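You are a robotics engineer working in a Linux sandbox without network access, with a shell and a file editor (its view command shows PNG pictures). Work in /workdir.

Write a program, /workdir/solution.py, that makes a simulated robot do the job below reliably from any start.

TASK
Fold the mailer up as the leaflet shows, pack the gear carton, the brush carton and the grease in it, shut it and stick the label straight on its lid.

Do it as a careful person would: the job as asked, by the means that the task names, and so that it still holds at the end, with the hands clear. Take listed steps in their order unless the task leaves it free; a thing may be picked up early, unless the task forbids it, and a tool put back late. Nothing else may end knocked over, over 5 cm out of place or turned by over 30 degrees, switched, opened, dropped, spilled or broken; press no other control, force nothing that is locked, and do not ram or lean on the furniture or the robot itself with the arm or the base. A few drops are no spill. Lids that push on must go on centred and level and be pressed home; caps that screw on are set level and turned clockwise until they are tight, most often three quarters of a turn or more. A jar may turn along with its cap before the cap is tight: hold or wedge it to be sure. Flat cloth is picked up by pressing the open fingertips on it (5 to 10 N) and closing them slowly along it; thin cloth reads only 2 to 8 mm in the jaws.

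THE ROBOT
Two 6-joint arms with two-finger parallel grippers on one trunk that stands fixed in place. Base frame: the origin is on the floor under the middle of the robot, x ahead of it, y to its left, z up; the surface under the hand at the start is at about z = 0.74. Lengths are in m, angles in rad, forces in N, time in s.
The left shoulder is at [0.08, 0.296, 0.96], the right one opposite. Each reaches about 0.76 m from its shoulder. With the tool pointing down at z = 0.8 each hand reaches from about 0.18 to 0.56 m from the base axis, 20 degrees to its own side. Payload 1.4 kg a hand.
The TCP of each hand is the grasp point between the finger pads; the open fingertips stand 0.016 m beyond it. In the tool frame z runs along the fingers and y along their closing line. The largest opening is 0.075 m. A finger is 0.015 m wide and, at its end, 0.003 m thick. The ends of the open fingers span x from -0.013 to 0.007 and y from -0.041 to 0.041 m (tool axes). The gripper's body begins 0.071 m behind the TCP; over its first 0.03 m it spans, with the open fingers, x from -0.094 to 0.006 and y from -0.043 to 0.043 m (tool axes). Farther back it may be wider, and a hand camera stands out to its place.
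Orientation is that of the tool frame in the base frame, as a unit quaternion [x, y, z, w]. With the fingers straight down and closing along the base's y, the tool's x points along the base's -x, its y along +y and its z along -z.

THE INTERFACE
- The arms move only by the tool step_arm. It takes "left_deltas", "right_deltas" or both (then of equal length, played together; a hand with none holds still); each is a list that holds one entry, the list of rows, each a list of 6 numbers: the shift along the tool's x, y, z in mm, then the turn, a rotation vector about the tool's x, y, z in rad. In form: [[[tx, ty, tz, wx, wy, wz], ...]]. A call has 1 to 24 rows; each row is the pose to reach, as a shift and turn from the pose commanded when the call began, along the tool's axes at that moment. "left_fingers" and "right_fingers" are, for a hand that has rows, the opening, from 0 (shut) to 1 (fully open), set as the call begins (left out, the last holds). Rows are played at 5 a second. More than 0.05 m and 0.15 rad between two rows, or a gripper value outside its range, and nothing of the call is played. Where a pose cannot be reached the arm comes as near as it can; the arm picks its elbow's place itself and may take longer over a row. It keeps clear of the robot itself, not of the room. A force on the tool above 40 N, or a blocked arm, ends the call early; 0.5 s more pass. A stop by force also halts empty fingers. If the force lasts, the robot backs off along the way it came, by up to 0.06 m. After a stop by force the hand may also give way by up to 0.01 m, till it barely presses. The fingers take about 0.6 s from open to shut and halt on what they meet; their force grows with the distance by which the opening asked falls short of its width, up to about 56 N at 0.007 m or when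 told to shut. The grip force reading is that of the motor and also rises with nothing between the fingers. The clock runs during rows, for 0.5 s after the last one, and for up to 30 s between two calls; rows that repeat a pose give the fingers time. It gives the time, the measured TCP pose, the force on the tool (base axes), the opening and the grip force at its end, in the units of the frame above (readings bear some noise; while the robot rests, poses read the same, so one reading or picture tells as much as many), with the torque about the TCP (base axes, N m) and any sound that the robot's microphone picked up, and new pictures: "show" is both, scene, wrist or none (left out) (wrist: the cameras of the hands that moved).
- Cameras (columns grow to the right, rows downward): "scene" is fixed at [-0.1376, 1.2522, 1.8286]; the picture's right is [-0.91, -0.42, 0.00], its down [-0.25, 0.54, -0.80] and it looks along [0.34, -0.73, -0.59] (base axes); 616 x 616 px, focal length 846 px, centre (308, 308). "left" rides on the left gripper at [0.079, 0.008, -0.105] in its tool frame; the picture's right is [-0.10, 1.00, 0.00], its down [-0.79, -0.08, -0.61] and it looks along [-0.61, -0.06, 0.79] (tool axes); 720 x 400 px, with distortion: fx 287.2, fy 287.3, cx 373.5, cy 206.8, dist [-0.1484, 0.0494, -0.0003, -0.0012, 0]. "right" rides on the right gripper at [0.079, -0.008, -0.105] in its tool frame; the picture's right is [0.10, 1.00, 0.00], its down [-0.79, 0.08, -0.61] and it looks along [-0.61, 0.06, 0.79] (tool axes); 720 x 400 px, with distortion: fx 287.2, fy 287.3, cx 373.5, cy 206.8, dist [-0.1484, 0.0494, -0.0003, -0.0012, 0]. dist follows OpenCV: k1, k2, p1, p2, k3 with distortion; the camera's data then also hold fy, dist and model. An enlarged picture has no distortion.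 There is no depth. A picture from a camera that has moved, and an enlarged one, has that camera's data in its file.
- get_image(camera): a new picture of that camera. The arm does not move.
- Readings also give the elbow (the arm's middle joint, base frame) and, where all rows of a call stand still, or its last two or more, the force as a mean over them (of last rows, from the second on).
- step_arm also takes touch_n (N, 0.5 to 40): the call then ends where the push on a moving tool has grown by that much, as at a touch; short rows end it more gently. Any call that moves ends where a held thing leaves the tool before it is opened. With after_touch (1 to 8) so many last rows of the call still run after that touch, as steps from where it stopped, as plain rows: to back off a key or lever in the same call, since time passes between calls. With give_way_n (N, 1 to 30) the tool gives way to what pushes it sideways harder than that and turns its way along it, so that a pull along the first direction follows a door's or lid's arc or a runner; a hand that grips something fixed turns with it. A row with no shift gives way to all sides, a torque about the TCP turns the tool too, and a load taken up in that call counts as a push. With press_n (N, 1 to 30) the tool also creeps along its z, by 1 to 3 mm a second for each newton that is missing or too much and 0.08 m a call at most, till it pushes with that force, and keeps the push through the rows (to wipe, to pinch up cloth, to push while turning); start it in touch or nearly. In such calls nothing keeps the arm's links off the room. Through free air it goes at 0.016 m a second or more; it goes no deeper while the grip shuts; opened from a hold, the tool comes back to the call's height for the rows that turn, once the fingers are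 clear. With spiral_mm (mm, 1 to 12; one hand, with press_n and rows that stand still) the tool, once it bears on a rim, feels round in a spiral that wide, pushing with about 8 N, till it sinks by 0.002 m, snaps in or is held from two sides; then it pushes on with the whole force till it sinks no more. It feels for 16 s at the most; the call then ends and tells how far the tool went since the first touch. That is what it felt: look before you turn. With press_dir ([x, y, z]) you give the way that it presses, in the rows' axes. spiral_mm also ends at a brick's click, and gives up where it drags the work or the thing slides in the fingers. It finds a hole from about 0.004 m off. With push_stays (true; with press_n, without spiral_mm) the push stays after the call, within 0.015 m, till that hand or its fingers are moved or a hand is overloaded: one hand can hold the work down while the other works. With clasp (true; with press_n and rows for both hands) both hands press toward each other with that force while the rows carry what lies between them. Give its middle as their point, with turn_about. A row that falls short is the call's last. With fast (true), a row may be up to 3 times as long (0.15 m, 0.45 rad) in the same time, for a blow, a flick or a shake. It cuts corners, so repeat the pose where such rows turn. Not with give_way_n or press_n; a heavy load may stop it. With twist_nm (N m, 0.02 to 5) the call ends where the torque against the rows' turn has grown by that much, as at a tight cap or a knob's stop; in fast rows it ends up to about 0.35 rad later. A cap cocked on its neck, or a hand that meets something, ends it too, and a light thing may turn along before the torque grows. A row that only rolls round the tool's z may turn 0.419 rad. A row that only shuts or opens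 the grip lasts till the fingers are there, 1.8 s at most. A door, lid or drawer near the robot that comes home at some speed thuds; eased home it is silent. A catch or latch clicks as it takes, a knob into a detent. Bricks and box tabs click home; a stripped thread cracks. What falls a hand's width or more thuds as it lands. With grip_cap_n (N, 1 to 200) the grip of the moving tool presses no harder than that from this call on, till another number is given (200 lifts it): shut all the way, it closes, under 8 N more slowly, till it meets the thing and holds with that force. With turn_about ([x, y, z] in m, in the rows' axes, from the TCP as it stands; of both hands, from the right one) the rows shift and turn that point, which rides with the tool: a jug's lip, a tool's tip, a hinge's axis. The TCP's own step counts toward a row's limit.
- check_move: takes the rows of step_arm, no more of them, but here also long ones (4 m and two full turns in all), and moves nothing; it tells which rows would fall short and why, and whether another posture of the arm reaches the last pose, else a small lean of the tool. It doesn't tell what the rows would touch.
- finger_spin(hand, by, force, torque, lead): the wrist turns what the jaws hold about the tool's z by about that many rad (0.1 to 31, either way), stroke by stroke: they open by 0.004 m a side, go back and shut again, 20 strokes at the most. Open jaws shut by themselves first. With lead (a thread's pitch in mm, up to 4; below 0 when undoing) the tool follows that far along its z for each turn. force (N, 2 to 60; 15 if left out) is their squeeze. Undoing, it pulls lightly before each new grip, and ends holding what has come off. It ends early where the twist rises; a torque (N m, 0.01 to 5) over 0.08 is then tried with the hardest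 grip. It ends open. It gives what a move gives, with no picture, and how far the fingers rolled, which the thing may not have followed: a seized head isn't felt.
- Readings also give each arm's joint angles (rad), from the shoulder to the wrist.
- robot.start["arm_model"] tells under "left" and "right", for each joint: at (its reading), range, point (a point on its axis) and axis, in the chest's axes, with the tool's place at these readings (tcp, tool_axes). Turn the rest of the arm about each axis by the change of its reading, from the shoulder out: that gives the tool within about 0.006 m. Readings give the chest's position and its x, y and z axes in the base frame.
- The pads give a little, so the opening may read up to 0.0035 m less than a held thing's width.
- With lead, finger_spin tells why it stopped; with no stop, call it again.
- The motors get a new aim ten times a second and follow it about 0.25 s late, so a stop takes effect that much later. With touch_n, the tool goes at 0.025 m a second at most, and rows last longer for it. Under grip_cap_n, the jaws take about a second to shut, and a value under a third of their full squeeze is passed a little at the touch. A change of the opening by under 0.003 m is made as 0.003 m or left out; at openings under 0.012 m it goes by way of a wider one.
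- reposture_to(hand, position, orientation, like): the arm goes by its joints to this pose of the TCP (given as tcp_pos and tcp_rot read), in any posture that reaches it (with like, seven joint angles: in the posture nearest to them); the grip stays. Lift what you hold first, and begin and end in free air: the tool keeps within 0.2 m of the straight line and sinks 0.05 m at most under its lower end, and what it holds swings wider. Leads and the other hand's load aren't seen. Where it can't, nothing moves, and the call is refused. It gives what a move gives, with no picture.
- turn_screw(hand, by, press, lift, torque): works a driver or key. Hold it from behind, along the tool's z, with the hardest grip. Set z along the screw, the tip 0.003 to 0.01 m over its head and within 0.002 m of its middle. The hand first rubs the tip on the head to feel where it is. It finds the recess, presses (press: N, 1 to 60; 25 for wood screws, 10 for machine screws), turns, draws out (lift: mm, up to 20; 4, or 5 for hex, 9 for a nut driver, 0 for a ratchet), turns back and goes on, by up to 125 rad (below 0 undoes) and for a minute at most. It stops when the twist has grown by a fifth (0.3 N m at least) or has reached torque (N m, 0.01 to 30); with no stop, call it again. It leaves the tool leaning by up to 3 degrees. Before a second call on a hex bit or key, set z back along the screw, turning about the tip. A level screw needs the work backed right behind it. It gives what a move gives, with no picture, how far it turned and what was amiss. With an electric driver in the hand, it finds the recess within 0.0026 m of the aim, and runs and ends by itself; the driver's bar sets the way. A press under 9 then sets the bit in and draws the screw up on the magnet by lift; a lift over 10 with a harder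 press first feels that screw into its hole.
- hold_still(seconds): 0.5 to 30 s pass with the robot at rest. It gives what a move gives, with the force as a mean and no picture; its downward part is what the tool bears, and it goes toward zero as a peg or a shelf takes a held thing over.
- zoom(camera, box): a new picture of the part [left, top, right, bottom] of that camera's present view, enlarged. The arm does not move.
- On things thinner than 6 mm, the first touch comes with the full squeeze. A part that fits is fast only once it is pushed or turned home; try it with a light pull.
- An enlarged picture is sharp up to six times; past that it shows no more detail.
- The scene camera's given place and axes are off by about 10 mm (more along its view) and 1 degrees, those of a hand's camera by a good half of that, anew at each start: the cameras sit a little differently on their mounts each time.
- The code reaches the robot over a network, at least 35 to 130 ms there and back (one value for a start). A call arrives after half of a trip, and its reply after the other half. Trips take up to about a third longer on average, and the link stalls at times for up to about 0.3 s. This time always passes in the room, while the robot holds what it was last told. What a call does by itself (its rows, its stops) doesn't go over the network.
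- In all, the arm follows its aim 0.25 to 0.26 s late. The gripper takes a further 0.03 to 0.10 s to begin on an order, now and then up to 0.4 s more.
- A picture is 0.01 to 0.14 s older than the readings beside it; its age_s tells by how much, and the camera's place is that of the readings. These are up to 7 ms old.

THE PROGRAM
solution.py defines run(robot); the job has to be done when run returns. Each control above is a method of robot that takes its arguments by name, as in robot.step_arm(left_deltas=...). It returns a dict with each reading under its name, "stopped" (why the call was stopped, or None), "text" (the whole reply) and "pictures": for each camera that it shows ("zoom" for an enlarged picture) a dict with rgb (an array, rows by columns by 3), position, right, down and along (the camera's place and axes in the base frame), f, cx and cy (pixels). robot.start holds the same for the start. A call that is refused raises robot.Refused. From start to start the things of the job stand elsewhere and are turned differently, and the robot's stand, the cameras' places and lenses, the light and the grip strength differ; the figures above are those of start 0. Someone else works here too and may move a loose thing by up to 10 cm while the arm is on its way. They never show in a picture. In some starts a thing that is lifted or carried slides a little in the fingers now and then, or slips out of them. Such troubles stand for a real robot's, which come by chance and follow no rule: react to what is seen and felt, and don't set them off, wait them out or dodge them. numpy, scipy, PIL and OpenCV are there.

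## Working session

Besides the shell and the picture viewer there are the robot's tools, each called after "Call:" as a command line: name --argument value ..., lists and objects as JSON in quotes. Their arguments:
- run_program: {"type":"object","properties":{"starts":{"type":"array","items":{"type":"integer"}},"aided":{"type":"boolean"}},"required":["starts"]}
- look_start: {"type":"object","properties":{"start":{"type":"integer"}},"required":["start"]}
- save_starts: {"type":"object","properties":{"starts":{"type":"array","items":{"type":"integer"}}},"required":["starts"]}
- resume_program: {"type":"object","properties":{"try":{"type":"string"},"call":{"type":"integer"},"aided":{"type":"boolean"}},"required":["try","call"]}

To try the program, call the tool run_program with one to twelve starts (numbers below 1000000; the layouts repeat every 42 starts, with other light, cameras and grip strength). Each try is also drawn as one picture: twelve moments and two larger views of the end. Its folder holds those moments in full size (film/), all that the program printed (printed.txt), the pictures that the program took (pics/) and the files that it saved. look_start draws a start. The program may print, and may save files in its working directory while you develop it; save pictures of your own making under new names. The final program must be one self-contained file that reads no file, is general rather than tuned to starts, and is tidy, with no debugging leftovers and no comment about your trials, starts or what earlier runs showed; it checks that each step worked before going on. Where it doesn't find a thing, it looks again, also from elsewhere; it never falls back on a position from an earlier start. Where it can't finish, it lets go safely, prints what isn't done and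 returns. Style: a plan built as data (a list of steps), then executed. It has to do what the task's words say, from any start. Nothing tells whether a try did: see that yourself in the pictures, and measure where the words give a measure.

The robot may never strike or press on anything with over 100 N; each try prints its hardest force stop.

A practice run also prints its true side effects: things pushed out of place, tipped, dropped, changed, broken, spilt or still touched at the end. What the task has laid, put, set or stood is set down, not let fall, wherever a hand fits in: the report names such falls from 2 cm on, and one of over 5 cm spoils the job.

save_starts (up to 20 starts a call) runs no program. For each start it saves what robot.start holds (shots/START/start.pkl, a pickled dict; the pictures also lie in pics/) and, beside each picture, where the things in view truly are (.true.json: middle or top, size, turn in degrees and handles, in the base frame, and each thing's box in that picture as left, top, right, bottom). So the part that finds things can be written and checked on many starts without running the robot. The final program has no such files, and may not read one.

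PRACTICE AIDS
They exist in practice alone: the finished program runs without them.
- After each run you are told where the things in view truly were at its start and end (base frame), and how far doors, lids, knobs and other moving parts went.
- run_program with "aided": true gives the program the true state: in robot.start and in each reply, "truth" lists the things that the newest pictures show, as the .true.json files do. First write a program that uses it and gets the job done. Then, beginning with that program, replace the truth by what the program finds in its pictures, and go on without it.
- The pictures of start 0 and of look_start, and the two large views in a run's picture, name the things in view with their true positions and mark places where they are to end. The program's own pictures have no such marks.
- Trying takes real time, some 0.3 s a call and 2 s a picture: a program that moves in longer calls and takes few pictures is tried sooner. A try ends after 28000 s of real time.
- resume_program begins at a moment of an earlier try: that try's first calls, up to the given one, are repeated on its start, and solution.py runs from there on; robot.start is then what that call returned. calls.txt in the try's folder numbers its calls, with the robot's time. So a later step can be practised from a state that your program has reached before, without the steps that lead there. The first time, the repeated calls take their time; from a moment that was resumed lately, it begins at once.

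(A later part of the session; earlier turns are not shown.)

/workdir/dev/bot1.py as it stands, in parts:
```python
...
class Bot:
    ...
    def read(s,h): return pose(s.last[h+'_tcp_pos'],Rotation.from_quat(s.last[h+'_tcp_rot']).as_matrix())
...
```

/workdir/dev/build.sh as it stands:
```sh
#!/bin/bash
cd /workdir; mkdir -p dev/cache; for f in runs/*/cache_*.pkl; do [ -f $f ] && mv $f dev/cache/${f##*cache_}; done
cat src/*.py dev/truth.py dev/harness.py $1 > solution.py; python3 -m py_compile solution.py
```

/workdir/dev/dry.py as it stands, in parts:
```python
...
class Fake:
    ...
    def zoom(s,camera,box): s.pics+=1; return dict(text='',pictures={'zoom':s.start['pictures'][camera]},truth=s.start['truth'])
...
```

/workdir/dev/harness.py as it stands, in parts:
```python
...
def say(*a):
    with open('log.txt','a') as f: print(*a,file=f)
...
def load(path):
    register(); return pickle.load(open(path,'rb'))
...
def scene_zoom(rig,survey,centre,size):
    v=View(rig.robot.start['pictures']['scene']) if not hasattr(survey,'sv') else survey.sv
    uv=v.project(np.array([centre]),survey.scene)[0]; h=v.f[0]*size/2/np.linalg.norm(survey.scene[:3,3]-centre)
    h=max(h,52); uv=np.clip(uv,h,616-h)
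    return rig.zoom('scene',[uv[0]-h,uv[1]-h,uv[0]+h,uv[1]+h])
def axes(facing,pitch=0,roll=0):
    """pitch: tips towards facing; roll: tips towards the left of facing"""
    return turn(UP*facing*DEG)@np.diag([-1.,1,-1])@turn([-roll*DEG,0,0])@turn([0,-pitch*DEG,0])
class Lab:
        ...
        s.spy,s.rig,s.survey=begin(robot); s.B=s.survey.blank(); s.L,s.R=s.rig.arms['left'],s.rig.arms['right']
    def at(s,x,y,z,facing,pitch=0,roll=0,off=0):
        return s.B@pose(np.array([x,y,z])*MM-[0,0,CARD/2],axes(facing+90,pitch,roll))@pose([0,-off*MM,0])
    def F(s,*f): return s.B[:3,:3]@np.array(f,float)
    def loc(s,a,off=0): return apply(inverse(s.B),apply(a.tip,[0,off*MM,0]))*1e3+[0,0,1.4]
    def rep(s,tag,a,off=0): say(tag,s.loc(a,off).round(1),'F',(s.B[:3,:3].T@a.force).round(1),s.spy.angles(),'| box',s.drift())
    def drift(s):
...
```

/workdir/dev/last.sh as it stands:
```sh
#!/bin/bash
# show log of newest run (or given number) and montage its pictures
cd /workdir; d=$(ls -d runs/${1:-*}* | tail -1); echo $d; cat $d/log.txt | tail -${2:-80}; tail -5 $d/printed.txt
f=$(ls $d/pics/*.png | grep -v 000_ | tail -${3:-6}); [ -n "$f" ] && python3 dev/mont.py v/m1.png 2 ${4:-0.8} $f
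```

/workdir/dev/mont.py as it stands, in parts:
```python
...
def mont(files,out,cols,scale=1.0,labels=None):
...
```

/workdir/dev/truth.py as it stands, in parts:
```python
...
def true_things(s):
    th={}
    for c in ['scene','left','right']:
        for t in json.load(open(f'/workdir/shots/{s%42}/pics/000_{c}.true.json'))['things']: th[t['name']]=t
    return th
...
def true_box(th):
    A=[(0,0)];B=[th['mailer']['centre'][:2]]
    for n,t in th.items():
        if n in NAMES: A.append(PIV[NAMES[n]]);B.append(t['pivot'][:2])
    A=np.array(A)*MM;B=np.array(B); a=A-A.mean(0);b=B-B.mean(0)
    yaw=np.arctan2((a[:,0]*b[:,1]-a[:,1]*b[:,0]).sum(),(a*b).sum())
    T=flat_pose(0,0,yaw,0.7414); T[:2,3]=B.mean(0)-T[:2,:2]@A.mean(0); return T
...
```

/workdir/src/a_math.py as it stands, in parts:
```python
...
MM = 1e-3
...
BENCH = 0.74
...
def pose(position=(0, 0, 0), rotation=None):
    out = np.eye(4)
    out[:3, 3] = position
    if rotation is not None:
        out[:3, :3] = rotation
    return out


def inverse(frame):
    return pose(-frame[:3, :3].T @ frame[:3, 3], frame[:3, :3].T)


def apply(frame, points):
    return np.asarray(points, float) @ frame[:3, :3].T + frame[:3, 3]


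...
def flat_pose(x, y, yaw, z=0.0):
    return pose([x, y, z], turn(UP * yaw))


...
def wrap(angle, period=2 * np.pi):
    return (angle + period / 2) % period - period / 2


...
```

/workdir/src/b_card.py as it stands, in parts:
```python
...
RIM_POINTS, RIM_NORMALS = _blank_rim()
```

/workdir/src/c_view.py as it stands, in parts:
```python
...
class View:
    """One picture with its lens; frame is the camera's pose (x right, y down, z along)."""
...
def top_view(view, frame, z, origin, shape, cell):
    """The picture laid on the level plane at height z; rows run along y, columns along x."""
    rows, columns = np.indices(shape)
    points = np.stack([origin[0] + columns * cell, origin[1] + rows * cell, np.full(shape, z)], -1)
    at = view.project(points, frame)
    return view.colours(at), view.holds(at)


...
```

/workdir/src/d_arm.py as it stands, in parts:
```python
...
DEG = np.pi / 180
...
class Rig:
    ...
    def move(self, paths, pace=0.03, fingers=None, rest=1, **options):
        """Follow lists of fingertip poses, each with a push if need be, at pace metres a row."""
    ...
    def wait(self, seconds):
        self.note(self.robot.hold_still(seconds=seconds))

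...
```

View /workdir/start0/pics/000_scene.png

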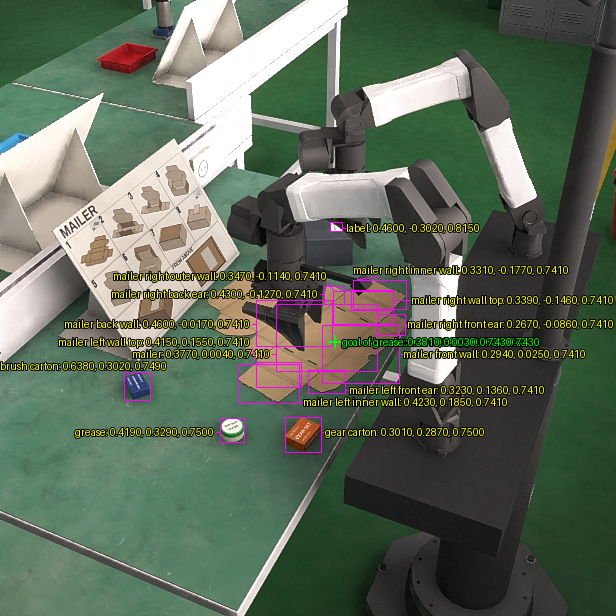

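```bash
cd /workdir; cat src/c_view.py src/e_calib.py; cat dev/truth.py dev/dry.py dev/lib.py dev/mont.py
```

```text
# ---------------------------------------------------------------- pictures

class View:
    """One picture with its lens; frame is the camera's pose (x right, y down, z along)."""

    def __init__(self, picture):
        self.rgb = np.asarray(picture["rgb"])
        self.f = np.array([picture["f"], picture.get("fy", picture["f"])], float)
        self.centre = np.array([picture["cx"], picture["cy"]], float) - 0.5
        self.dist = np.asarray(picture.get("dist", np.zeros(5)), float)
        u, _, vt = np.linalg.svd(np.array([picture["right"], picture["down"], picture["along"]]).T)
        self.frame = pose(picture["position"], u @ vt)
        self.smooth = cv2.GaussianBlur(self.rgb.astype(np.float32), (0, 0), 0.6)

    def pixels(self, local):
        """Pixels of points given in the camera's axes; nan where the lens can't see them."""
        xy = local[..., :2] / np.maximum(local[..., 2:], 1e-3)
        x, y = xy[..., 0], xy[..., 1]
        r2 = x * x + y * y
        k1, k2, p1, p2, k3 = self.dist
        gain = 1 + r2 * (k1 + r2 * (k2 + r2 * k3))
        bent = np.stack([x * gain + 2 * p1 * x * y + p2 * (r2 + 2 * x * x),
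                         y * gain + 2 * p2 * x * y + p1 * (r2 + 2 * y * y)], -1)
        return np.where((local[..., 2:] > 0.02) & (r2[..., None] < 4), bent * self.f + self.centre, np.nan)

    def project(self, points, frame=None):
        return self.pixels(apply(inverse(self.frame if frame is None else frame), points))

    def rays(self, pixels):
        """Directions of these pixels in the camera's axes."""
        lens = np.array([[self.f[0], 0, self.centre[0]], [0, self.f[1], self.centre[1]], [0, 0, 1]])
        stop = (cv2.TERM_CRITERIA_COUNT, 30, 0)
        xy = cv2.undistortPointsIter(np.reshape(pixels, (-1, 1, 2)).astype(float), lens, self.dist, None, None, stop)
        return np.c_[xy.reshape(-1, 2), np.ones(len(xy))]

    def holds(self, pixels, margin=2):
        rows, columns = self.rgb.shape[:2]
        u, v = np.nan_to_num(pixels[..., 0], nan=-99), np.nan_to_num(pixels[..., 1], nan=-99)
        return (u > margin) & (u < columns - 1 - margin) & (v > margin) & (v < rows - 1 - margin)

    def colours(self, pixels):
        """Colours at a 2-D array of pixels."""
        grid = np.nan_to_num(pixels, nan=-99).astype(np.float32)
        return cv2.remap(self.smooth, grid[..., 0], grid[..., 1], cv2.INTER_LINEAR)


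def is_card(rgb):
    r, g, b = np.moveaxis(rgb, -1, 0)
    return (r > 1.03 * g) & (r < 1.6 * g) & (g > 1.08 * b) & (r > 1.22 * b) & (r < 2.6 * b) & (r > 45)


def is_bench(rgb):
    r, g, b = np.moveaxis(rgb, -1, 0)
    return (g > 1.12 * r) & (g > 0.98 * b)


def find_rim(view, frame, reach):
    """Matches of the flat blank's rim for a camera pose in the box frame: points, image normals, found pixels."""
    at = view.project(RIM_POINTS, frame)
    tangent = view.project(RIM_POINTS + np.cross(UP, RIM_NORMALS) * MM, frame) - at
    seen = view.holds(at, 4) & np.isfinite(tangent).all(1)
    if seen.sum() < 10:
        return np.zeros((0, 3)), np.zeros((0, 2)), np.zeros((0, 2))
    at, tangent = at[seen], unit(tangent[seen])
    normal = np.c_[-tangent[:, 1], tangent[:, 0]]
    steps = np.arange(-reach - 3, reach + 3.01, 0.5)
    strip = view.colours(at[:, None] + steps[None, :, None] * normal[:, None])
    red = strip[..., 0]
    drop = np.zeros_like(red)
    drop[:, 1:-1] = red[:, :-2] - red[:, 2:]
    card, bench = is_card(strip), is_bench(strip)
    fits = np.zeros_like(card)
    fits[:, 6:-6] = card[:, 2:-10] & (bench[:, 10:-2] | bench[:, 12:] | bench[:, 8:-4])
    score = drop * fits * (1 - 0.5 * np.abs(steps) / (reach + 3))
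    best = score.argmax(1).clip(1, len(steps) - 2)
    k = np.arange(len(at))
    before, peak, after = drop[k, best - 1], drop[k, best], drop[k, best + 1]
    good = (score[k, best] > 5) & (peak >= before) & (peak >= after)
    offset = steps[best] + 0.25 * (before - after) / np.minimum(before - 2 * peak + after, -1e-3)
    return RIM_POINTS[seen][good], normal[good], (at + offset[:, None] * normal)[good]


def fit_camera(view, frame, reaches=(8, 4, 2, 2)):
    """The camera's pose in the box frame from the flat blank's rim: pose, covariance, quality."""
    for reach in reaches:
        points, normal, found = find_rim(view, frame, reach)
        if len(points) < 30:
            return frame, None, 0.0
        for _ in range(4):
            def misfit(six):
                return np.nan_to_num(((view.project(points, frame @ nudge(six)) - found) * normal).sum(1))
            r = misfit(np.zeros(6))
            jacobian = np.stack([(misfit(e * 1e-5) - r) / 1e-5 for e in np.eye(6)], 1)
            weighted = jacobian.T / (1 + (r / max(reach / 4, 0.4)) ** 2) / 0.4 ** 2
            damping = np.diag([1e4] * 3 + [1e3] * 3) * reach ** 2
            frame = frame @ nudge(-np.linalg.solve(weighted @ jacobian + damping, weighted @ r))
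    return frame, np.linalg.inv(weighted @ jacobian + np.eye(6)), float((np.abs(r) < 0.6).sum())


def top_view(view, frame, z, origin, shape, cell):
    """The picture laid on the level plane at height z; rows run along y, columns along x."""
    rows, columns = np.indices(shape)
    points = np.stack([origin[0] + columns * cell, origin[1] + rows * cell, np.full(shape, z)], -1)
    at = view.project(points, frame)
    return view.colours(at), view.holds(at)


def search_blank(view, frame, keep=3):
    """Likely poses of the flat blank on the bench, best first."""
    cell, half = 0.008, 42
    origin = np.array([-0.25, -0.75])
    rgb, seen = top_view(view, frame, BENCH, origin, (190, 160), cell)
    card, bench = (is_card(rgb) & seen).astype(np.float32), (is_bench(rgb) & seen).astype(np.float32)
    found = []
    for yaw in np.radians(np.arange(0, 360, 5)):
        shape = np.zeros((2 * half + 1,) * 2, np.uint8)
        for *_, outline in PANELS.values():
            corners = np.array(outline) * MM @ turn(UP * yaw)[:2, :2].T / cell + half
            cv2.fillPoly(shape, [np.round(corners * 16).astype(np.int32)], 1, shift=4)
        ring = cv2.dilate(shape, np.ones((7, 7), np.uint8)) - shape
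        score = cv2.matchTemplate(card - bench, shape - ring.astype(np.float32), cv2.TM_CCORR)
        _, top, _, (column, row) = cv2.minMaxLoc(score)
        found.append((top, yaw, origin + (np.array([column, row]) + half) * cell))
    chosen = []
    for top, yaw, place in sorted(found, key=lambda f: -f[0]):
        if top > 300 and all(abs(wrap(yaw - heading(other))) > 0.15 for other in chosen):
            chosen.append(flat_pose(*place, yaw, BENCH + CARD / 2))
    return chosen[:keep]


def lock_on_blank(view, frame, blank=None):
    """Camera pose in the box frame, from a guess of the blank's pose or else by search; None if it isn't seen."""
    best = (None, None, 0.0)
    if blank is not None:
        best = fit_camera(view, inverse(blank) @ frame, (12, 8, 4, 2, 2))
    if not rim_agrees(view, *best):
        for guess in search_blank(view, frame):
            fit = fit_camera(view, inverse(guess) @ frame, (20, 15, 12, 8, 4, 2, 2))
            best = max(best, fit, key=lambda f: f[2])
    return best[:2] if rim_agrees(view, *best) else None


def rim_agrees(view, frame, covariance, quality):
    """Whether a fit explains nearly all of the rim that is in the open."""
    if covariance is None or quality < 70:
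        return False
    inner = view.project(RIM_POINTS - 0.004 * RIM_NORMALS, frame)
    outer = view.project(RIM_POINTS + 0.004 * RIM_NORMALS, frame)
    seen = view.holds(inner) & view.holds(outer)
    inner, outer = view.colours(inner[None])[0], view.colours(outer[None])[0]
    return quality > 0.6 * (seen & (is_card(inner) | is_bench(inner)) & (is_card(outer) | is_bench(outer))).sum()


# ---------------------------------------------------------------- getting to know the arms

def hand_hull(width=0.0):
    """Corner points of the hand in the fingertip frame."""
    points = []
    for s in (1, -1):
        for x0, x1, thick, z in ((-5, 6, 2.5, 0), (-36, 8, 6, -30), (-52, 8, 14, -48), (-95, 8, 24, -66),
                                 (-95, 8, 24, -87)):
            points += [(x, s * (width / MM / 2 + thick), z) for x in (x0, x1)]
        points += [(x, s * 45, z) for x in (-95, 8) for z in (-87, -117)]
        points += [(x, s * 28, z) for x in (62, 100) for z in (-103, -143)]
        points += [(x, s * 35, -240) for x in (-80, -10)]
    return np.array(points) * MM


def park_pose(arm):
    return pose([0.25, 0.40 * arm.side, 0.95], tool_axes(-20 * arm.side))


def reachable(rig, name, path):
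    try:
        rig.rows({name: path}, 0.04)
    except Failed:
        return False
    return True


def sight_blank(rig, survey, camera):
    """Take a picture and, if it shows the flat blank, add it to the survey."""
    view = rig.look(camera)
    frame = survey.scene if camera == "scene" else rig.arms[camera].tip @ rig.arms[camera].camera
    found = lock_on_blank(view, frame, survey.blank())
    if found:
        survey.add(camera, *found)
    return found is not None


def viewing_poses(arm, blank):
    """Varied poses of a hand from which its camera sees much of the blank, with their joints."""
    random = np.random.default_rng(0)
    rim, hull, found = apply(blank, RIM_POINTS), hand_hull(), []
    for _ in range(1500):
        place = random.uniform([0.24, -0.08, 0.83], [0.52, 0.26, 0.90]) * [1, arm.side, 1]
        radial = np.degrees(np.arctan2(*(place - arm.chain.point[0])[1::-1]))
        axes = tool_axes(radial + random.uniform(-100, 100), random.uniform(0, 50), radial + random.uniform(-140, 140))
        tip = pose(place, axes)
        local = apply(inverse(tip @ arm.camera), rim)
        x, y = (local[:, :2] / np.maximum(local[:, 2:], 1e-3)).T
        seen = (np.abs(x) < 1.3) & (y > -0.7) & (y < 0.55) & (np.abs(x) > 0.6 * y)
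        corners = apply(tip, hull)
        if seen.mean() > 0.55 and corners[:, 2].min() > 0.825 and corners[:, 0].max() < 0.58 \
                and corners[:, 0].min() > 0.17:
            q, margin = arm.joints_for(tip, arm.q)
            if margin > 0.15:
                found.append((tip, q))
        if len(found) == 90:
            break
    return found


def calibrate(rig, survey, name, pictures):
    """Look at the blank from the poses that tell most about this arm's errors."""
    arm = rig.arms[name]
    first = HANDS.index(name) * len(ERROR_MEAN)
    candidates = viewing_poses(arm, survey.blank())
    noise = np.array([6e-4] * 3 + [1.5e-3] * 3)
    slopes = [arm.camera_model(q)[1] / noise[:, None] for _, q in candidates]
    while pictures and candidates:
        covariance = survey.covariance[first:, first:][:len(ERROR_MEAN), :len(ERROR_MEAN)]
        gains = [np.linalg.slogdet(np.eye(6) + s @ covariance @ s.T)[1] for s in slopes]
        for k in np.argsort(gains)[::-1]:
            tip = candidates[k][0]
            middle = blend(arm.aim, tip, 0.5)
            middle[2, 3] += max(0.0, 0.85 - apply(middle, hand_hull())[:, 2].min())
            if reachable(rig, name, [middle, tip]):
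                break
        else:
            return
        del candidates[k], slopes[k]
        rig.move({name: [middle, tip]}, 0.04, {name: 0.0}, rest=2)
        if sight_blank(rig, survey, name):
            survey.solve()
            pictures -= 1


def park(rig, names=HANDS):
    """Lift the hands and take them to their sides."""
    paths = {}
    for name in names:
        arm = rig.arms[name]
        goal = park_pose(arm)
        for rise in (0.90, 0.87, 0.84, 0.0):
            lifted = arm.aim.copy()
            lifted[2, 3] = max(lifted[2, 3], rise)
            paths[name] = [lifted, goal]
            if reachable(rig, name, paths[name]):
                break
    rig.move(paths, 0.04)


def first_survey(rig):
    """Find the blank in the first pictures."""
    views = {camera: View(picture) for camera, picture in rig.robot.start["pictures"].items()}
    survey = Survey(rig.arms, views["scene"].frame)
    for camera, view in sorted(views.items(), key=lambda item: item[0] != "scene"):
        found = lock_on_blank(view, view.frame)
        if found:
            if not survey.places:
                survey.new_place(view.frame @ inverse(found[0]))
            survey.add(camera, *found)
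    survey.solve()
    return survey

import json,pickle,os
np.set_printoptions(precision=2,suppress=True,linewidth=200)
def true_things(s):
    th={}
    for c in ['scene','left','right']:
        for t in json.load(open(f'/workdir/shots/{s%42}/pics/000_{c}.true.json'))['things']: th[t['name']]=t
    return th
NAMES={'mailer front wall':'front','mailer back wall':'back','mailer lid':'lid','mailer tuck flap':'tuck'}
for s_ in('left','right'):
    for a_,b_ in(('front ear',)*2,('back ear',)*2,('outer wall','outer'),('wall top','top'),('inner wall','inner'),('lid wing','wing')): NAMES[f'mailer {s_} {a_}']=f'{s_} {b_}'
PIV={'front':(0,-56.5),'back':(0,56.5),'lid':(0,114.5),'tuck':(0,224.2)}
for g_,s_ in((1,'right'),(-1,'left')):
    for n_,p_ in {'front ear':(90,-86.2),'back ear':(90,86.15),'outer':(93.2,0),'top':(151.3,0),'inner':(158.1,0),'wing':(82.2,167.7)}.items(): PIV[s_+' '+n_]=(g_*p_[0],p_[1])
def true_box(th):
    A=[(0,0)];B=[th['mailer']['centre'][:2]]
    for n,t in th.items():
        if n in NAMES: A.append(PIV[NAMES[n]]);B.append(t['pivot'][:2])
    A=np.array(A)*MM;B=np.array(B); a=A-A.mean(0);b=B-B.mean(0)
    yaw=np.arctan2((a[:,0]*b[:,1]-a[:,1]*b[:,0]).sum(),(a*b).sum())
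    T=flat_pose(0,0,yaw,0.7414); T[:2,3]=B.mean(0)-T[:2,:2]@A.mean(0); return T
def draw_rim(view,frame,S=2):
    im=cv2.resize(view.rgb[...,::-1],None,fx=S,fy=S,interpolation=cv2.INTER_CUBIC)
    for p in view.project(RIM_POINTS,frame):
        if np.isfinite(p).all() and abs(p).max()<3000: cv2.circle(im,tuple(np.round(((p+.5)*S-.5)*16).astype(int)),12,(255,0,255),-1,cv2.LINE_AA,4)
    return im
"""kinematic dry run: python3 dev/dry.py START | python3 dev/dry.py START CKFILE"""
import os,sys; os.environ['OMP_NUM_THREADS']='1'; os.environ['OPENBLAS_NUM_THREADS']='1'
os.makedirs('/tmp/dry',exist_ok=True); os.chdir('/tmp/dry')
if os.path.exists('log.txt'): os.remove('log.txt')
import runpy,pickle,numpy as np
G=runpy.run_path('/workdir/solution.py'); G=G['run'].__globals__
from scipy.spatial.transform import Rotation
class Fake:
    fake=1
    class Refused(Exception): pass
    def __init__(s,n):
        s.start=pickle.load(open(f'/workdir/shots/{n}/start.pkl','rb')); s.start['truth']=list(G['true_things'](n).values())
        s.r={k:v for k,v in s.start.items() if k!='pictures'}; s.r['text']=''; s.r['pictures']={}
        s.arms={h:G['Arm'](h,s.start) for h in G['HANDS']}; s.T={h:a.read for h,a in s.arms.items()}; s.q={h:a.q for h,a in s.arms.items()}; s.calls=0; s.pics=0
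        if len(sys.argv)>2:
            s.start=dict(s.start,t=1.0); s.r['t']=1.0
    def adopt(s,rig):
        for h,a in rig.arms.items(): s.T[h]=a.command; s.q[h]=a.q_command; s.put(h)
    def put(s,h):
        s.r[h+'_tcp_pos']=s.T[h][:3,3].tolist(); s.r[h+'_tcp_rot']=Rotation.from_matrix(s.T[h][:3,:3]).as_quat().tolist(); s.r[h+'_joint angles']=np.insert(s.q[h],2,0).tolist()
    def step_arm(s,**k):
        s.calls+=1
        for h in s.T:
            if h+'_deltas' in k:
                rows=np.array(k[h+'_deltas'][0]); assert len(rows)<=24; T0=s.T[h]
                for d in rows:
                    T=T0@G['nudge'](d*[1e-3,1e-3,1e-3,1,1,1]); e=G['twist'](G['inverse'](s.T[h])@T)
                    assert np.linalg.norm(e[:3])<0.05 and np.linalg.norm(e[3:])<0.15,e
                    s.T[h]=T; s.q[h],m=s.arms[h].chain.solve(T,s.q[h])
                s.put(h)
                if h+'_fingers' in k: s.r[h+'_gripper_width']=k[h+'_fingers']*0.075
        s.r['t']+=len(rows)*0.2+0.5
        return dict(s.r)
    def hold_still(s,**k): return dict(s.r)
    def get_image(s,camera): s.pics+=1; return dict(text='',pictures={camera:s.start['pictures'][camera]},truth=s.start['truth'])
    def zoom(s,camera,box): s.pics+=1; return dict(text='',pictures={'zoom':s.start['pictures'][camera]},truth=s.start['truth'])
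f=Fake(int(sys.argv[1])); G['run'](f); print('dry ok: calls',f.calls,'pics',f.pics,'t',round(f.r['t']))
import os; os.environ['OMP_NUM_THREADS']='1'; os.environ['OPENBLAS_NUM_THREADS']='1'
import json,pickle,glob,sys
sys.path.insert(0,'/workdir/dev')
from mont import mont
for f in sorted(glob.glob('/workdir/src/*.py')): exec(compile(open(f).read(),f,'exec'))
exec(open('/workdir/dev/truth.py').read())
import sys,cv2,numpy as np
def mont(files,out,cols,scale=1.0,labels=None):
    ims=[cv2.imread(f) if isinstance(f,str) else f for f in files]
    h=max(i.shape[0] for i in ims); w=max(i.shape[1] for i in ims)
    rows=(len(ims)+cols-1)//cols
    M=np.zeros((rows*h,cols*w,3),np.uint8)
    for k,i in enumerate(ims):
        i=i.copy()
        if labels: cv2.putText(i,str(labels[k]),(5,25),0,0.8,(0,255,255),2)
        M[(k//cols)*h:(k//cols)*h+i.shape[0],(k%cols)*w:(k%cols)*w+i.shape[1]]=i
    if scale!=1: M=cv2.resize(M,None,fx=scale,fy=scale,interpolation=cv2.INTER_AREA if scale<1 else cv2.INTER_CUBIC)
    cv2.imwrite(out,M)
if __name__=='__main__':
    mont(sys.argv[4:],sys.argv[1],int(sys.argv[2]),float(sys.argv[3]),[f.split('/')[-1][:-4] if 'shots' not in f else f.split('/')[1] for f in sys.argv[4:]])
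```

```bash
cd /workdir; ls v runs runs/022 runs/022/* | head -120; python3 -c "
import json
d=json.load(open('shots/25/000_scene.true.json')) if __import__('os').path.exists('shots/25/000_scene.true.json') else None
print(d)
"; ls shots/25 shots/25/*
```

```text
runs:
004_start14
005_start33
006_start7
007_start7
008_start10
008_start25
008_start41
009_start41
010_start41
011_start41
012_start41
013_start41
014_start41
015_start41
016_start41
017_start41
018_start41
019_start41
020_start10
020_start41
021_start25
022_start25

v:
f10.png
f41.png
m1.png
m2.png
rect_raw.png
None
shots/25/start.pkl

shots/25:
pics
start.pkl

shots/25/pics:
000_left.json
000_left.png
000_left.true.json
000_right.json
000_right.png
000_right.true.json
000_scene.json
000_scene.png
000_scene.true.jsonls: cannot access 'runs/022': No such file or directory
ls: cannot access 'runs/022/*': No such file or directory
```

```bash
cd /workdir; python3 -c "
import json
d=json.load(open('shots/25/pics/000_scene.true.json'))
for t in d['things']: print(t)
d=json.load(open('shots/25/pics/000_left.true.json'))
for t in d['things']: print(t['name'])
"; ls runs/022_start25 runs/022_start25/*; cat runs/022_start25/log.txt; ls start0 start0/pics pics
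```

```text
{'name': 'mailer', 'centre': [0.378, 0.029, 0.741], 'size': [0.186, 0.113, 0.003], 'yaw': -98.0, 'tilt': 0, 'foot_top_z': [0.74, 0.743], 'box': [197, 324, 327, 466]}
{'name': 'gear carton', 'centre': [0.332, 0.429, 0.75], 'size': [0.056, 0.04, 0.02], 'yaw': 99.0, 'tilt': 0, 'foot_top_z': [0.74, 0.76], 'box': [82, 193, 125, 234]}
{'name': 'mailer inside', 'top': [0.382, 0.028, 0.743], 'size': [0.142, 0.086], 'yaw': -98.0}
{'name': 'brush carton', 'centre': [0.478, 0.304, 0.749], 'size': [0.05, 0.034, 0.018], 'yaw': 145.0, 'tilt': 0, 'foot_top_z': [0.74, 0.758], 'box': [206, 214, 241, 239]}
{'name': 'grease', 'centre': [0.57, 0.261, 0.75], 'size': [0.042, 0.042, 0.02], 'yaw': 3.0, 'tilt': 0, 'foot_top_z': [0.74, 0.76], 'box': [274, 206, 301, 233]}
{'name': 'label', 'centre': [0.486, -0.283, 0.815], 'size': [0.056, 0.08, 0.0], 'yaw': -114.0, 'tilt': 0, 'foot_top_z': [0.815, 0.816], 'box': [437, 491, 518, 548]}
{'name': 'label feeder', 'centre': [0.525, -0.3, 0.777], 'size': [0.12, 0.118, 0.075], 'yaw': -114.0, 'tilt': 0, 'foot_top_z': [0.74, 0.815], 'box': [448, 460, 577, 577]}
{'name': 'mailer right inner wall', 'centre': [0.351, -0.156, 0.741], 'handles': [[0.348, -0.176, 0.741]], 'moves': 'turns', 'axis': [-0.99, 0.14, 0.0], 'pivot': [0.356, -0.127, 0.741], 'now': 0.0, 'shut_open': [90.0, 0.0], 'box': [269, 475, 364, 549]}
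{'name': 'mailer right wall top', 'centre': [0.356, -0.124, 0.741], 'moves': 'turns', 'axis': [-0.99, 0.14, 0.0], 'pivot': [0.356, -0.121, 0.741], 'now': 0.0, 'shut_open': [90.0, 0.0], 'box': [267, 471, 346, 510]}
{'name': 'mailer right outer wall', 'centre': [0.361, -0.092, 0.741], 'moves': 'turns', 'axis': [-0.99, 0.14, 0.0], 'pivot': [0.365, -0.063, 0.741], 'now': -0.0, 'shut_open': [90.0, 0.0], 'box': [248, 432, 347, 506]}
{'name': 'mailer right front ear', 'centre': [0.278, -0.072, 0.741], 'handles': [[0.28, -0.092, 0.741]], 'moves': 'turns', 'axis': [-0.99, 0.14, 0.0], 'pivot': [0.28, -0.047, 0.741], 'now': -0.0, 'shut_open': [90.0, 0.0], 'box': [206, 464, 259, 512]}
{'name': 'mailer right back ear', 'centre': [0.445, -0.097, 0.741], 'handles': [[0.438, -0.116, 0.741]], 'moves': 'turns', 'axis': [-0.99, 0.14, 0.0], 'pivot': [0.451, -0.072, 0.741], 'now': 0.0, 'shut_open': [90.0, 0.0], 'box': [328, 414, 371, 462]}
{'name': 'mailer left inner wall', 'centre': [0.405, 0.214, 0.741], 'handles': [[0.408, 0.234, 0.741]], 'moves': 'turns', 'axis': [0.99, -0.14, 0.0], 'pivot': [0.401, 0.185, 0.741], 'now': 0.0, 'shut_open': [90.0, 0.0], 'box': [173, 265, 252, 316]}
{'name': 'mailer right lid wing', 'centre': [0.532, -0.098, 0.741], 'handles': [[0.541, -0.119, 0.741]], 'moves': 'turns', 'axis': [-0.99, 0.14, 0.0], 'pivot': [0.533, -0.076, 0.741], 'now': 0.0, 'shut_open': [90.0, 0.0], 'box': [364, 381, 434, 426]}
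mailer
gear carton
mailer inside
brush carton
grease
label
label feeder
mailer right inner wall
mailer right wall top
mailer right outer wall
mailer right front ear
mailer right back ear
mailer left inner wall
mailer right lid wing
runs/022_start25/calls.txt
runs/022_start25/film.png
runs/022_start25/log.txt
runs/022_start25/printed.txt
runs/022_start25/solution.py

runs/022_start25:
calls.txt
film
film.png
log.txt
pics
printed.txt
solution.py

runs/022_start25/film:
00_0s.png
01_6s.png
02_19s.png
03_25s.png
04_30s.png
05_36s.png
06_47s.png
07_52s.png
08_58s.png
09_64s.png
10_75s.png
11_78s.png

runs/022_start25/pics:
000_left.json
000_left.png
000_right.json
000_right.png
000_scene.json
000_scene.png
hold [-45.   44.3   4.3] F [  0.4   0.3 -18.9]  | box [ 4.5 -1.2 -0.3]
(25, 15, 6, 2) push [-112.8    1.7] [ 5.6 -2.4] | [-113.2    1.6] [5.8 0.7] 0.0 | [-113.4    4.2] [6.  1.4] 2.8 | [-113.1    7.9] [6.  2.3] 6.4
(0, 15, 6, 2) push [-111.9   -1. ] [ 5.6 -2.3] | [-111.9   -1.1] [5.5 0.8] 0.2 | [-111.4    3.3] [5.4 1.6] 5.0 | [-111.1    7.4] [5.5 2.2] 8.8
(0, 15, 4, 2) push [-111.6   -1. ] [ 3.2 -1.7] | [-111.6   -1.2] [3.2 1.4] 0.0 | [-111.6    3.3] [3.5 1.4] 4.4 | [-90.1  18.3] [0.1 0.3] 0.6
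(0, 5, 6, 2) push [-111.8   -1.4] [ 5.6 -1.8] | [-111.7   -1.2] [5.6 1. ] 0.4 | [-111.5    2.7] [5.5 1.9] 4.2 | [-83.5  14.5] [0.6 1.7] 0.2
(0, 25, 6, 2) push [-111.4   -0.4] [ 5.3 -1.9] | [-111.2   -0.7] [4.7 1.6] -0.0 | [-111.     3.3] [5.2 1.8] 4.0 | [-85.9  23.8] [1.  0.2] 0.5
(0, 15, 9, 2) push [-111.8   -1.7] [ 8.4 -1.1] | [-111.3   -1.5] [8.2 1.8] 0.5 | [-110.8    3.6] [8.2 2.1] 5.5 | [-108.5    8.9] [8.  2.7] 10.5
(10, 15, 6, 2) push [-109.2    0. ] [ 4.9 -1.2] | [-109.7    0.6] [5.1 1. ] 0.8 | [-109.6    4.8] [5.2 1.2] 5.0 | [-83.2  24.3] [ 1.3 -0.1] 0.4
   >> 47 right hand out of reach, approached as far as the arm can: row 6 (row 6: the arm would meet the other arm; short by 0.009 m and 0.035 rad)
pics:

start0:
pics

start0/pics:
000_left.json
000_left.png
000_right.json
000_right.png
000_scene.json
000_scene.png
```

```bash
cd /workdir; cat > dev/lay.py <<'E'
exec(open('/workdir/dev/lib.py').read())
ims=[]
for s in range(42):
    th=true_things(s); m=th['mailer']; f=th.get('label feeder')
    print(s,np.round(m['centre'][:2],2),int(wrap(m['yaw']+90,360)),end=' | ' if s%4<3 else '\n')
    st=pickle.load(open(f'shots/{s}/start.pkl','rb')); v=View(st['pictures']['scene'])
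    rgb,seen=top_view(v,v.frame,BENCH,(0.0,-0.6),(300,230),0.004)
    im=np.ascontiguousarray(rgb.astype(np.uint8).transpose(1,0,2)[::-1,::-1,::-1])
    P=lambda p:(int(299-(p[1]+0.6)/0.004),int(229-p[0]/0.004))
    B=true_box(th)
    for p in apply(B,RIM_POINTS): cv2.circle(im,P(p),0,(255,0,255))
    for n in('label feeder','gear carton','brush carton','grease'):
        if n in th:
            t=th[n]; T=flat_pose(*t['centre'][:2],t['yaw']*DEG); c=np.array([[1,1,0],[1,-1,0],[-1,-1,0],[-1,1,0]])*np.array(t['size'])/2
            cv2.polylines(im,[np.array([P(p) for p in apply(T,c)])],True,(0,255,255))
    ims.append(im)
mont(ims,'v/m1.png',7,0.9,list(range(42)))
E
python3 dev/lay.py
```

```text
0 [0.38 0.  ] -14 | 1 [ 0.37 -0.05] -31 | 2 [ 0.35 -0.14] -34 | 3 [ 0.41 -0.04] 177
4 [0.42 0.02] 18 | 5 [0.38 0.05] -15 | 6 [ 0.34 -0.04] 4 | 7 [ 0.42 -0.14] 100
8 [0.34 0.01] -39 | 9 [0.49 0.01] 101 | 10 [0.42 0.02] 7 | 11 [ 0.45 -0.03] 11
12 [0.4  0.02] 18 | 13 [0.4  0.14] -81 | 14 [0.25 0.01] -13 | 15 [0.43 0.07] 158
16 [0.44 0.13] -19 | 17 [0.44 0.03] 16 | 18 [0.4  0.13] 11 | 19 [0.48 0.03] -132
20 [ 0.27 -0.02] -24 | 21 [0.38 0.03] -24 | 22 [0.36 0.02] -22 | 23 [ 0.27 -0.09] -30
24 [ 0.38 -0.08] 3 | 25 [0.38 0.03] -8 | 26 [0.42 0.04] -3 | 27 [0.48 0.05] -55
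28 [0.45 0.05] -36 | 29 [ 0.31 -0.15] -20 | 30 [0.4  0.01] -34 | 31 [0.31 0.02] -10
32 [ 0.3  -0.02] -18 | 33 [ 0.39 -0.06] 3 | 34 [0.48 0.19] -9 | 35 [0.35 0.11] -4
36 [0.32 0.07] 6 | 37 [0.38 0.03] -10 | 38 [ 0.46 -0.06] -33 | 39 [0.46 0.16] -80
40 [0.37 0.05] -20 | 41 [0.4  0.02] -5 | 
```

View /workdir/v/m1.png

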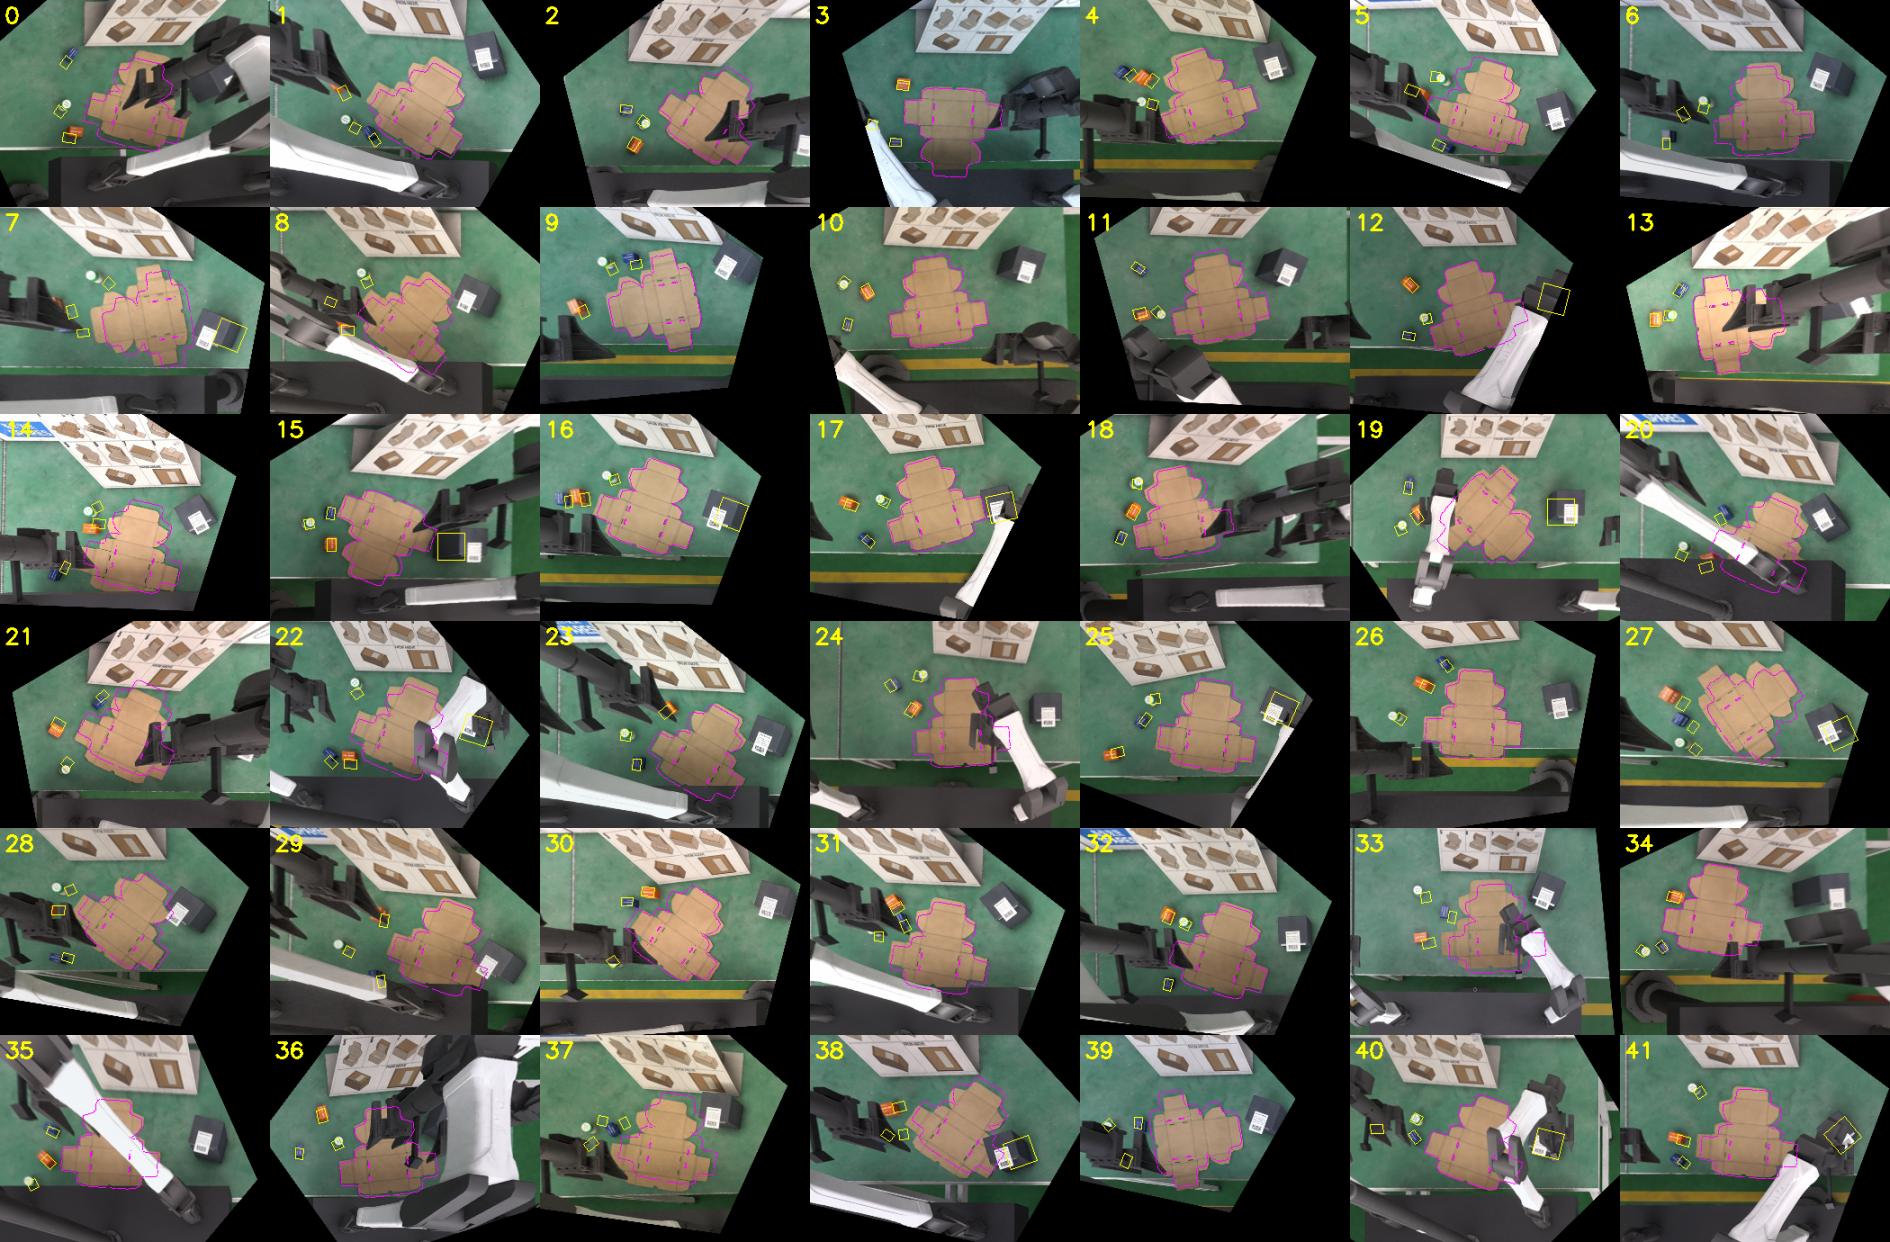

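```bash
cd /workdir; python3 - <<'E'
s=open('dev/harness.py').read()
s=s.replace("def at(s,x,y,z,facing,pitch=0,roll=0,off=0):","def at(s,x,y,z,facing,pitch=0,roll=0,off=0,ox=0):").replace("@pose([0,-off*MM,0])\n    def F","@pose([-ox*MM,-off*MM,0])\n    def F")
s=s.replace("def loc(s,a,off=0): return apply(inverse(s.B),apply(a.tip,[0,off*MM,0]))","def loc(s,a,off=0,ox=0): return apply(inverse(s.B),apply(a.tip,[ox*MM,off*MM,0]))")
s=s.replace("def rep(s,tag,a,off=0): say(tag,s.loc(a,off).round(1),","def rep(s,tag,a,off=0,ox=0): say(tag,s.loc(a,off,ox).round(1),'w',round(a.width*1e3,1),")
open('dev/harness.py','w').write(s)
E
python3 - <<'E'
import sys; sys.path.insert(0,'/workdir/dev')
exec(open('/workdir/dev/lib.py').read()); exec(open('/workdir/dev/harness.py').read())
print(axes(0,-30,0)); print(axes(0,0,0))
E
cat > dev/e1.py <<'E'

def run(robot):
    X=Lab(robot); spy,rig,L,R,at,F=X.spy,X.rig,X.L,X.R,X.at,X.F
    OX=-6
    tip=lambda x,z,p=-30: at(x,0,z,-90,p,0,0,OX)
    rig.move({'left':[tip(-92,80),tip(-92,10)]},fingers={'left':0.055})
    zs=[]
    xs=(-93,-90,-88,-86.5,-85,-83.5,-82,-79)
    for x in xs:
        rig.move({'left':[tip(x,8),tip(x,3),(tip(x,3),F(0,0,-4))]},0.005,rest=2); X.rep('probe',L,0,OX); zs.append(X.loc(L,0,OX))
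    x=min(zs,key=lambda p:p[2])[0]
    rig.move({'left':[tip(x,8),tip(x,3),(tip(x,2),F(0,0,-5))]},0.005,rest=2); X.rep('in',L,0,OX)
    rig.zoom('left',[250,150,500,400]); scene_zoom(rig,X.survey,apply(X.B,[-0.086,0,0.01]),0.12)
    rig.move({'left':(tip(x,2),F(0,0,-5))},fingers={'left':0.028},rest=6); X.rep('shut',L,0,OX)
    rig.zoom('left',[250,150,500,400])
    if L.width>0.031:
        rig.move({'left':tip(x,2)}); X.rep('free',L,0,OX)
        rig.move({'left':tip(x+20,2)},0.005); X.rep('drag',L,0,OX)
        rig.move({'left':tip(x+20,20)},0.005); X.rep('lift',L,0,OX); scene_zoom(rig,X.survey,apply(X.B,[0,0,0.01]),0.4)
        rig.move({'left':at(x+20,0,20,-70,-30,0,0,OX)},0.005); X.rep('turn',L,0,OX)
E
dev/build.sh dev/e1.py && python3 dev/dry.py 25
```

```text
[[-0.87  0.   -0.5 ]
 [ 0.    1.    0.  ]
 [ 0.5   0.   -0.87]]
[[-1.  0.  0.]
 [ 0.  1.  0.]
 [ 0.  0. -1.]]
dry ok: calls 12 pics 3 t 25
```

```bash
cd /workdir; sed -i 's/OX=-6/OX=6/; s/p=-30/p=32/; s/-70,-30/-70,32/' dev/e1.py; dev/build.sh dev/e1.py && python3 dev/dry.py 25
```

```text
dry ok: calls 12 pics 3 t 25
```

Call:
run_program --starts '[25]' --aided true

```text
start 25: the program ran to its end; ended at 27 s after 15 calls; force stops 0; side effects: sp box is still touched; picture: runs/023_start25/film.png
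truly, at the start (base frame, m): mailer middle [0.378, 0.029, 0.741], turned -98.0 degrees; gear carton middle [0.332, 0.429, 0.75], turned 99.0 degrees; mailer inside top [0.382, 0.028, 0.743], turned -98.0 degrees; brush carton middle [0.478, 0.304, 0.749], turned 145.0 degrees; grease middle [0.57, 0.261, 0.75], turned 3.0 degrees; label middle [0.486, -0.283, 0.815], turned -114.0 degrees; label feeder middle [0.525, -0.3, 0.777], turned -114.0 degrees; mailer right inner wall middle [0.351, -0.156, 0.741], turned to 0.0 degrees (shut 90.0, open 0.0); mailer right wall top middle [0.356, -0.124, 0.741], turned to 0.0 degrees (shut 90.0, open 0.0); mailer right outer wall middle [0.361, -0.092, 0.741], turned to -0.0 degrees (shut 90.0, open 0.0); mailer right front ear middle [0.278, -0.072, 0.741], turned to -0.0 degrees (shut 90.0, open 0.0); mailer right back ear middle [0.445, -0.097, 0.741], turned to 0.0 degrees (shut 90.0, open 0.0); mailer left inner wall middle [0.405, 0.214, 0.741], turned to 0.0 degrees (shut 90.0, open 0.0); mailer right lid wing middle [0.532, -0.098, 0.741], turned to 0.0 degrees (shut 90.0, open 0.0)
truly, at the end (base frame, m): mailer middle [0.379, 0.029, 0.741], turned -98.0 degrees; gear carton middle [0.332, 0.429, 0.75], turned 99.0 degrees; mailer inside top [0.383, 0.028, 0.743], turned -98.0 degrees; brush carton middle [0.478, 0.304, 0.749], turned 145.0 degrees; grease middle [0.57, 0.261, 0.75], turned 3.0 degrees; label middle [0.486, -0.283, 0.815], turned -114.0 degrees; mailer left outer wall middle [0.396, 0.15, 0.742], turned to 0.1 degrees (shut 90.0, open 0.0); mailer left wall top middle [0.401, 0.182, 0.742], turned to -0.0 degrees (shut 90.0, open 0.0); mailer left front ear middle [0.312, 0.155, 0.742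], turned to 0.0 degrees (shut 90.0, open 0.0); mailer left back ear middle [0.479, 0.13, 0.742], turned to 0.0 degrees (shut 90.0, open 0.0); mailer left inner wall middle [0.406, 0.214, 0.742], turned to -0.0 degrees (shut 90.0, open 0.0); mailer front wall middle [0.294, 0.041, 0.742], turned to 0.0 degrees (shut 90.0, open 0.0); mailer back wall middle [0.463, 0.017, 0.742], turned to 0.0 degrees (shut 90.0, open 0.0); mailer left lid wing middle [0.562, 0.107, 0.742], turned to 0.1 degrees (shut 90.0, open 0.0); mailer lid middle [0.546, 0.004, 0.742], turned to -0.0 degrees (shut 90.0, open 0.0); mailer right outer wall middle [0.361, -0.092, 0.742], turned to 0.0 degrees (shut 90.0, open 0.0)
truly, parts that move: mailer right inner wall turns from 90 (shut) to 0 (open) degrees: 0 at the start, 0 to 0 on the way, 0 at the end; mailer right wall top turns from 90 (shut) to 0 (open) degrees: 0 at the start, 0 to 0 on the way, 0 at the end; mailer right outer wall turns from 90 (shut) to 0 (open) degrees: -0 at the start, -0 to -0 on the way, 0 at the end; mailer right front ear turns from 90 (shut) to 0 (open) degrees: -0 at the start, -0 to -0 on the way, -0 at the end; mailer right back ear turns from 90 (shut) to 0 (open) degrees: 0 at the start, 0 to 0 on the way, 0 at the end; mailer left inner wall turns from 90 (shut) to 0 (open) degrees: 0 at the start, 0 to 0 on the way, -0 at the end; mailer right lid wing turns from 90 (shut) to 0 (open) degrees: 0 at the start, 0 to 0 on the way, 0 at the end; mailer left front ear turns from 90 (shut) to 0 (open) degrees: -0 at the start, -0 to -0 on the way, 0 at the end
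```

```bash
cd /workdir; dev/last.sh
```

```text
runs/023_start25
probe [-93.9  -2.1   2.7] w 54.8 F [ 0.2  0.2 -4.2]  | box [ 4.5 -1.2 -0.3]
probe [-91.1   0.4   2. ] w 55.1 F [ 0.1 -0.2 -3.4]  | box [ 4.5 -1.2 -0.3]
probe [-88.5  -0.8   2.6] w 54.8 F [ 0.  -0.  -3.8]  | box [ 4.5 -1.3 -0.3]
probe [-87.4  -0.4   2.5] w 54.8 F [ 0.1 -0.1 -3.8]  | box [ 4.5 -1.3 -0.3]
probe [-86.6  -2.4   0.9] w 55.1 F [ 0.1  0.1 -3.3]  | box [ 4.5 -1.3 -0.3]
probe [-84.9  -2.2   1. ] w 54.8 F [ 0.2  0.1 -3.3]  | box [ 4.3 -1.3 -0.3]
probe [-83.   -1.5   1.8] w 55.1 F [ 0.3  0.1 -3.6]  | box [ 4.3 -1.3 -0.3]
probe [-81.7  -0.9   2.7] w 54.8 F [ 0.3 -0.2 -3.9]  | box [ 4.3 -1.3 -0.3]
in [-89.2  -2.7   2.1] w 54.8 F [ 0.4  0.  -5.3]  | box [ 4.2 -1.4 -0.3]
shut [-89.5  -1.8   2.2] w 28.1 F [ 0.3 -0.1 -5.2]  | box [ 4.3 -1.  -0.5]
```

```bash
cd /workdir; cat > dev/e1.py <<'E'

def run(robot):
    X=Lab(robot); spy,rig,L,R,at,F=X.spy,X.rig,X.L,X.R,X.at,X.F
    OX=6
    tip=lambda x,z,f=-90: at(x,0,z,f,32,0,0,OX)
    rig.move({'left':[tip(-92,80),tip(-90,10)]},fingers={'left':0.055})
    rig.move({'left':[tip(-90,3),(tip(-90,3),F(0,0,-3))]},0.005); X.rep('on',L,0,OX)
    for f in (2,3,3.5,4):
        rig.move({'left':(tip(-86,1.5),F(f,0,-3))}); X.rep('slide',L,0,OX)
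        if X.loc(L,0,OX)[0]>-87: break
    x=X.loc(L,0,OX)[0]
    rig.move({'left':(tip(x,1),F(0,0,-6))},rest=2); X.rep('in',L,0,OX)
    rig.move({'left':(tip(x,1),F(0,0,-6))},fingers={'left':0.0},grip_cap_n=25,rest=8); X.rep('shut',L,0,OX)
    rig.zoom('left',[250,150,500,400])
    if L.width>0.028:
        rig.move({'left':tip(x,1)}); X.rep('free',L,0,OX)
        rig.move({'left':tip(x+20,1)},0.005); X.rep('drag',L,0,OX)
        rig.move({'left':tip(x+20,1,-70)},0.005); X.rep('turn',L,0,OX)
        rig.move({'left':tip(x+20,1,-90)},0.005); X.rep('turn',L,0,OX)
        rig.move({'left':tip(x+20,20)},0.005); X.rep('lift',L,0,OX); scene_zoom(rig,X.survey,apply(X.B,[0,0,0.01]),0.45)
        say({k:(t['centre'],t.get('tilt')) for k,t in spy.now.items() if 'mailer' in k})
        rig.move({'left':tip(x+20,20,-70)},0.005); X.rep('turn',L,0,OX)
        rig.wait(5); X.rep('wait',L,0,OX); say({k:(t['centre'],t.get('tilt')) for k,t in spy.now.items() if 'mailer'==k})
        rig.zoom('left',[250,150,500,400])
E
dev/build.sh dev/e1.py && python3 dev/dry.py 25
```

```text
dry ok: calls 6 pics 1 t 12
```

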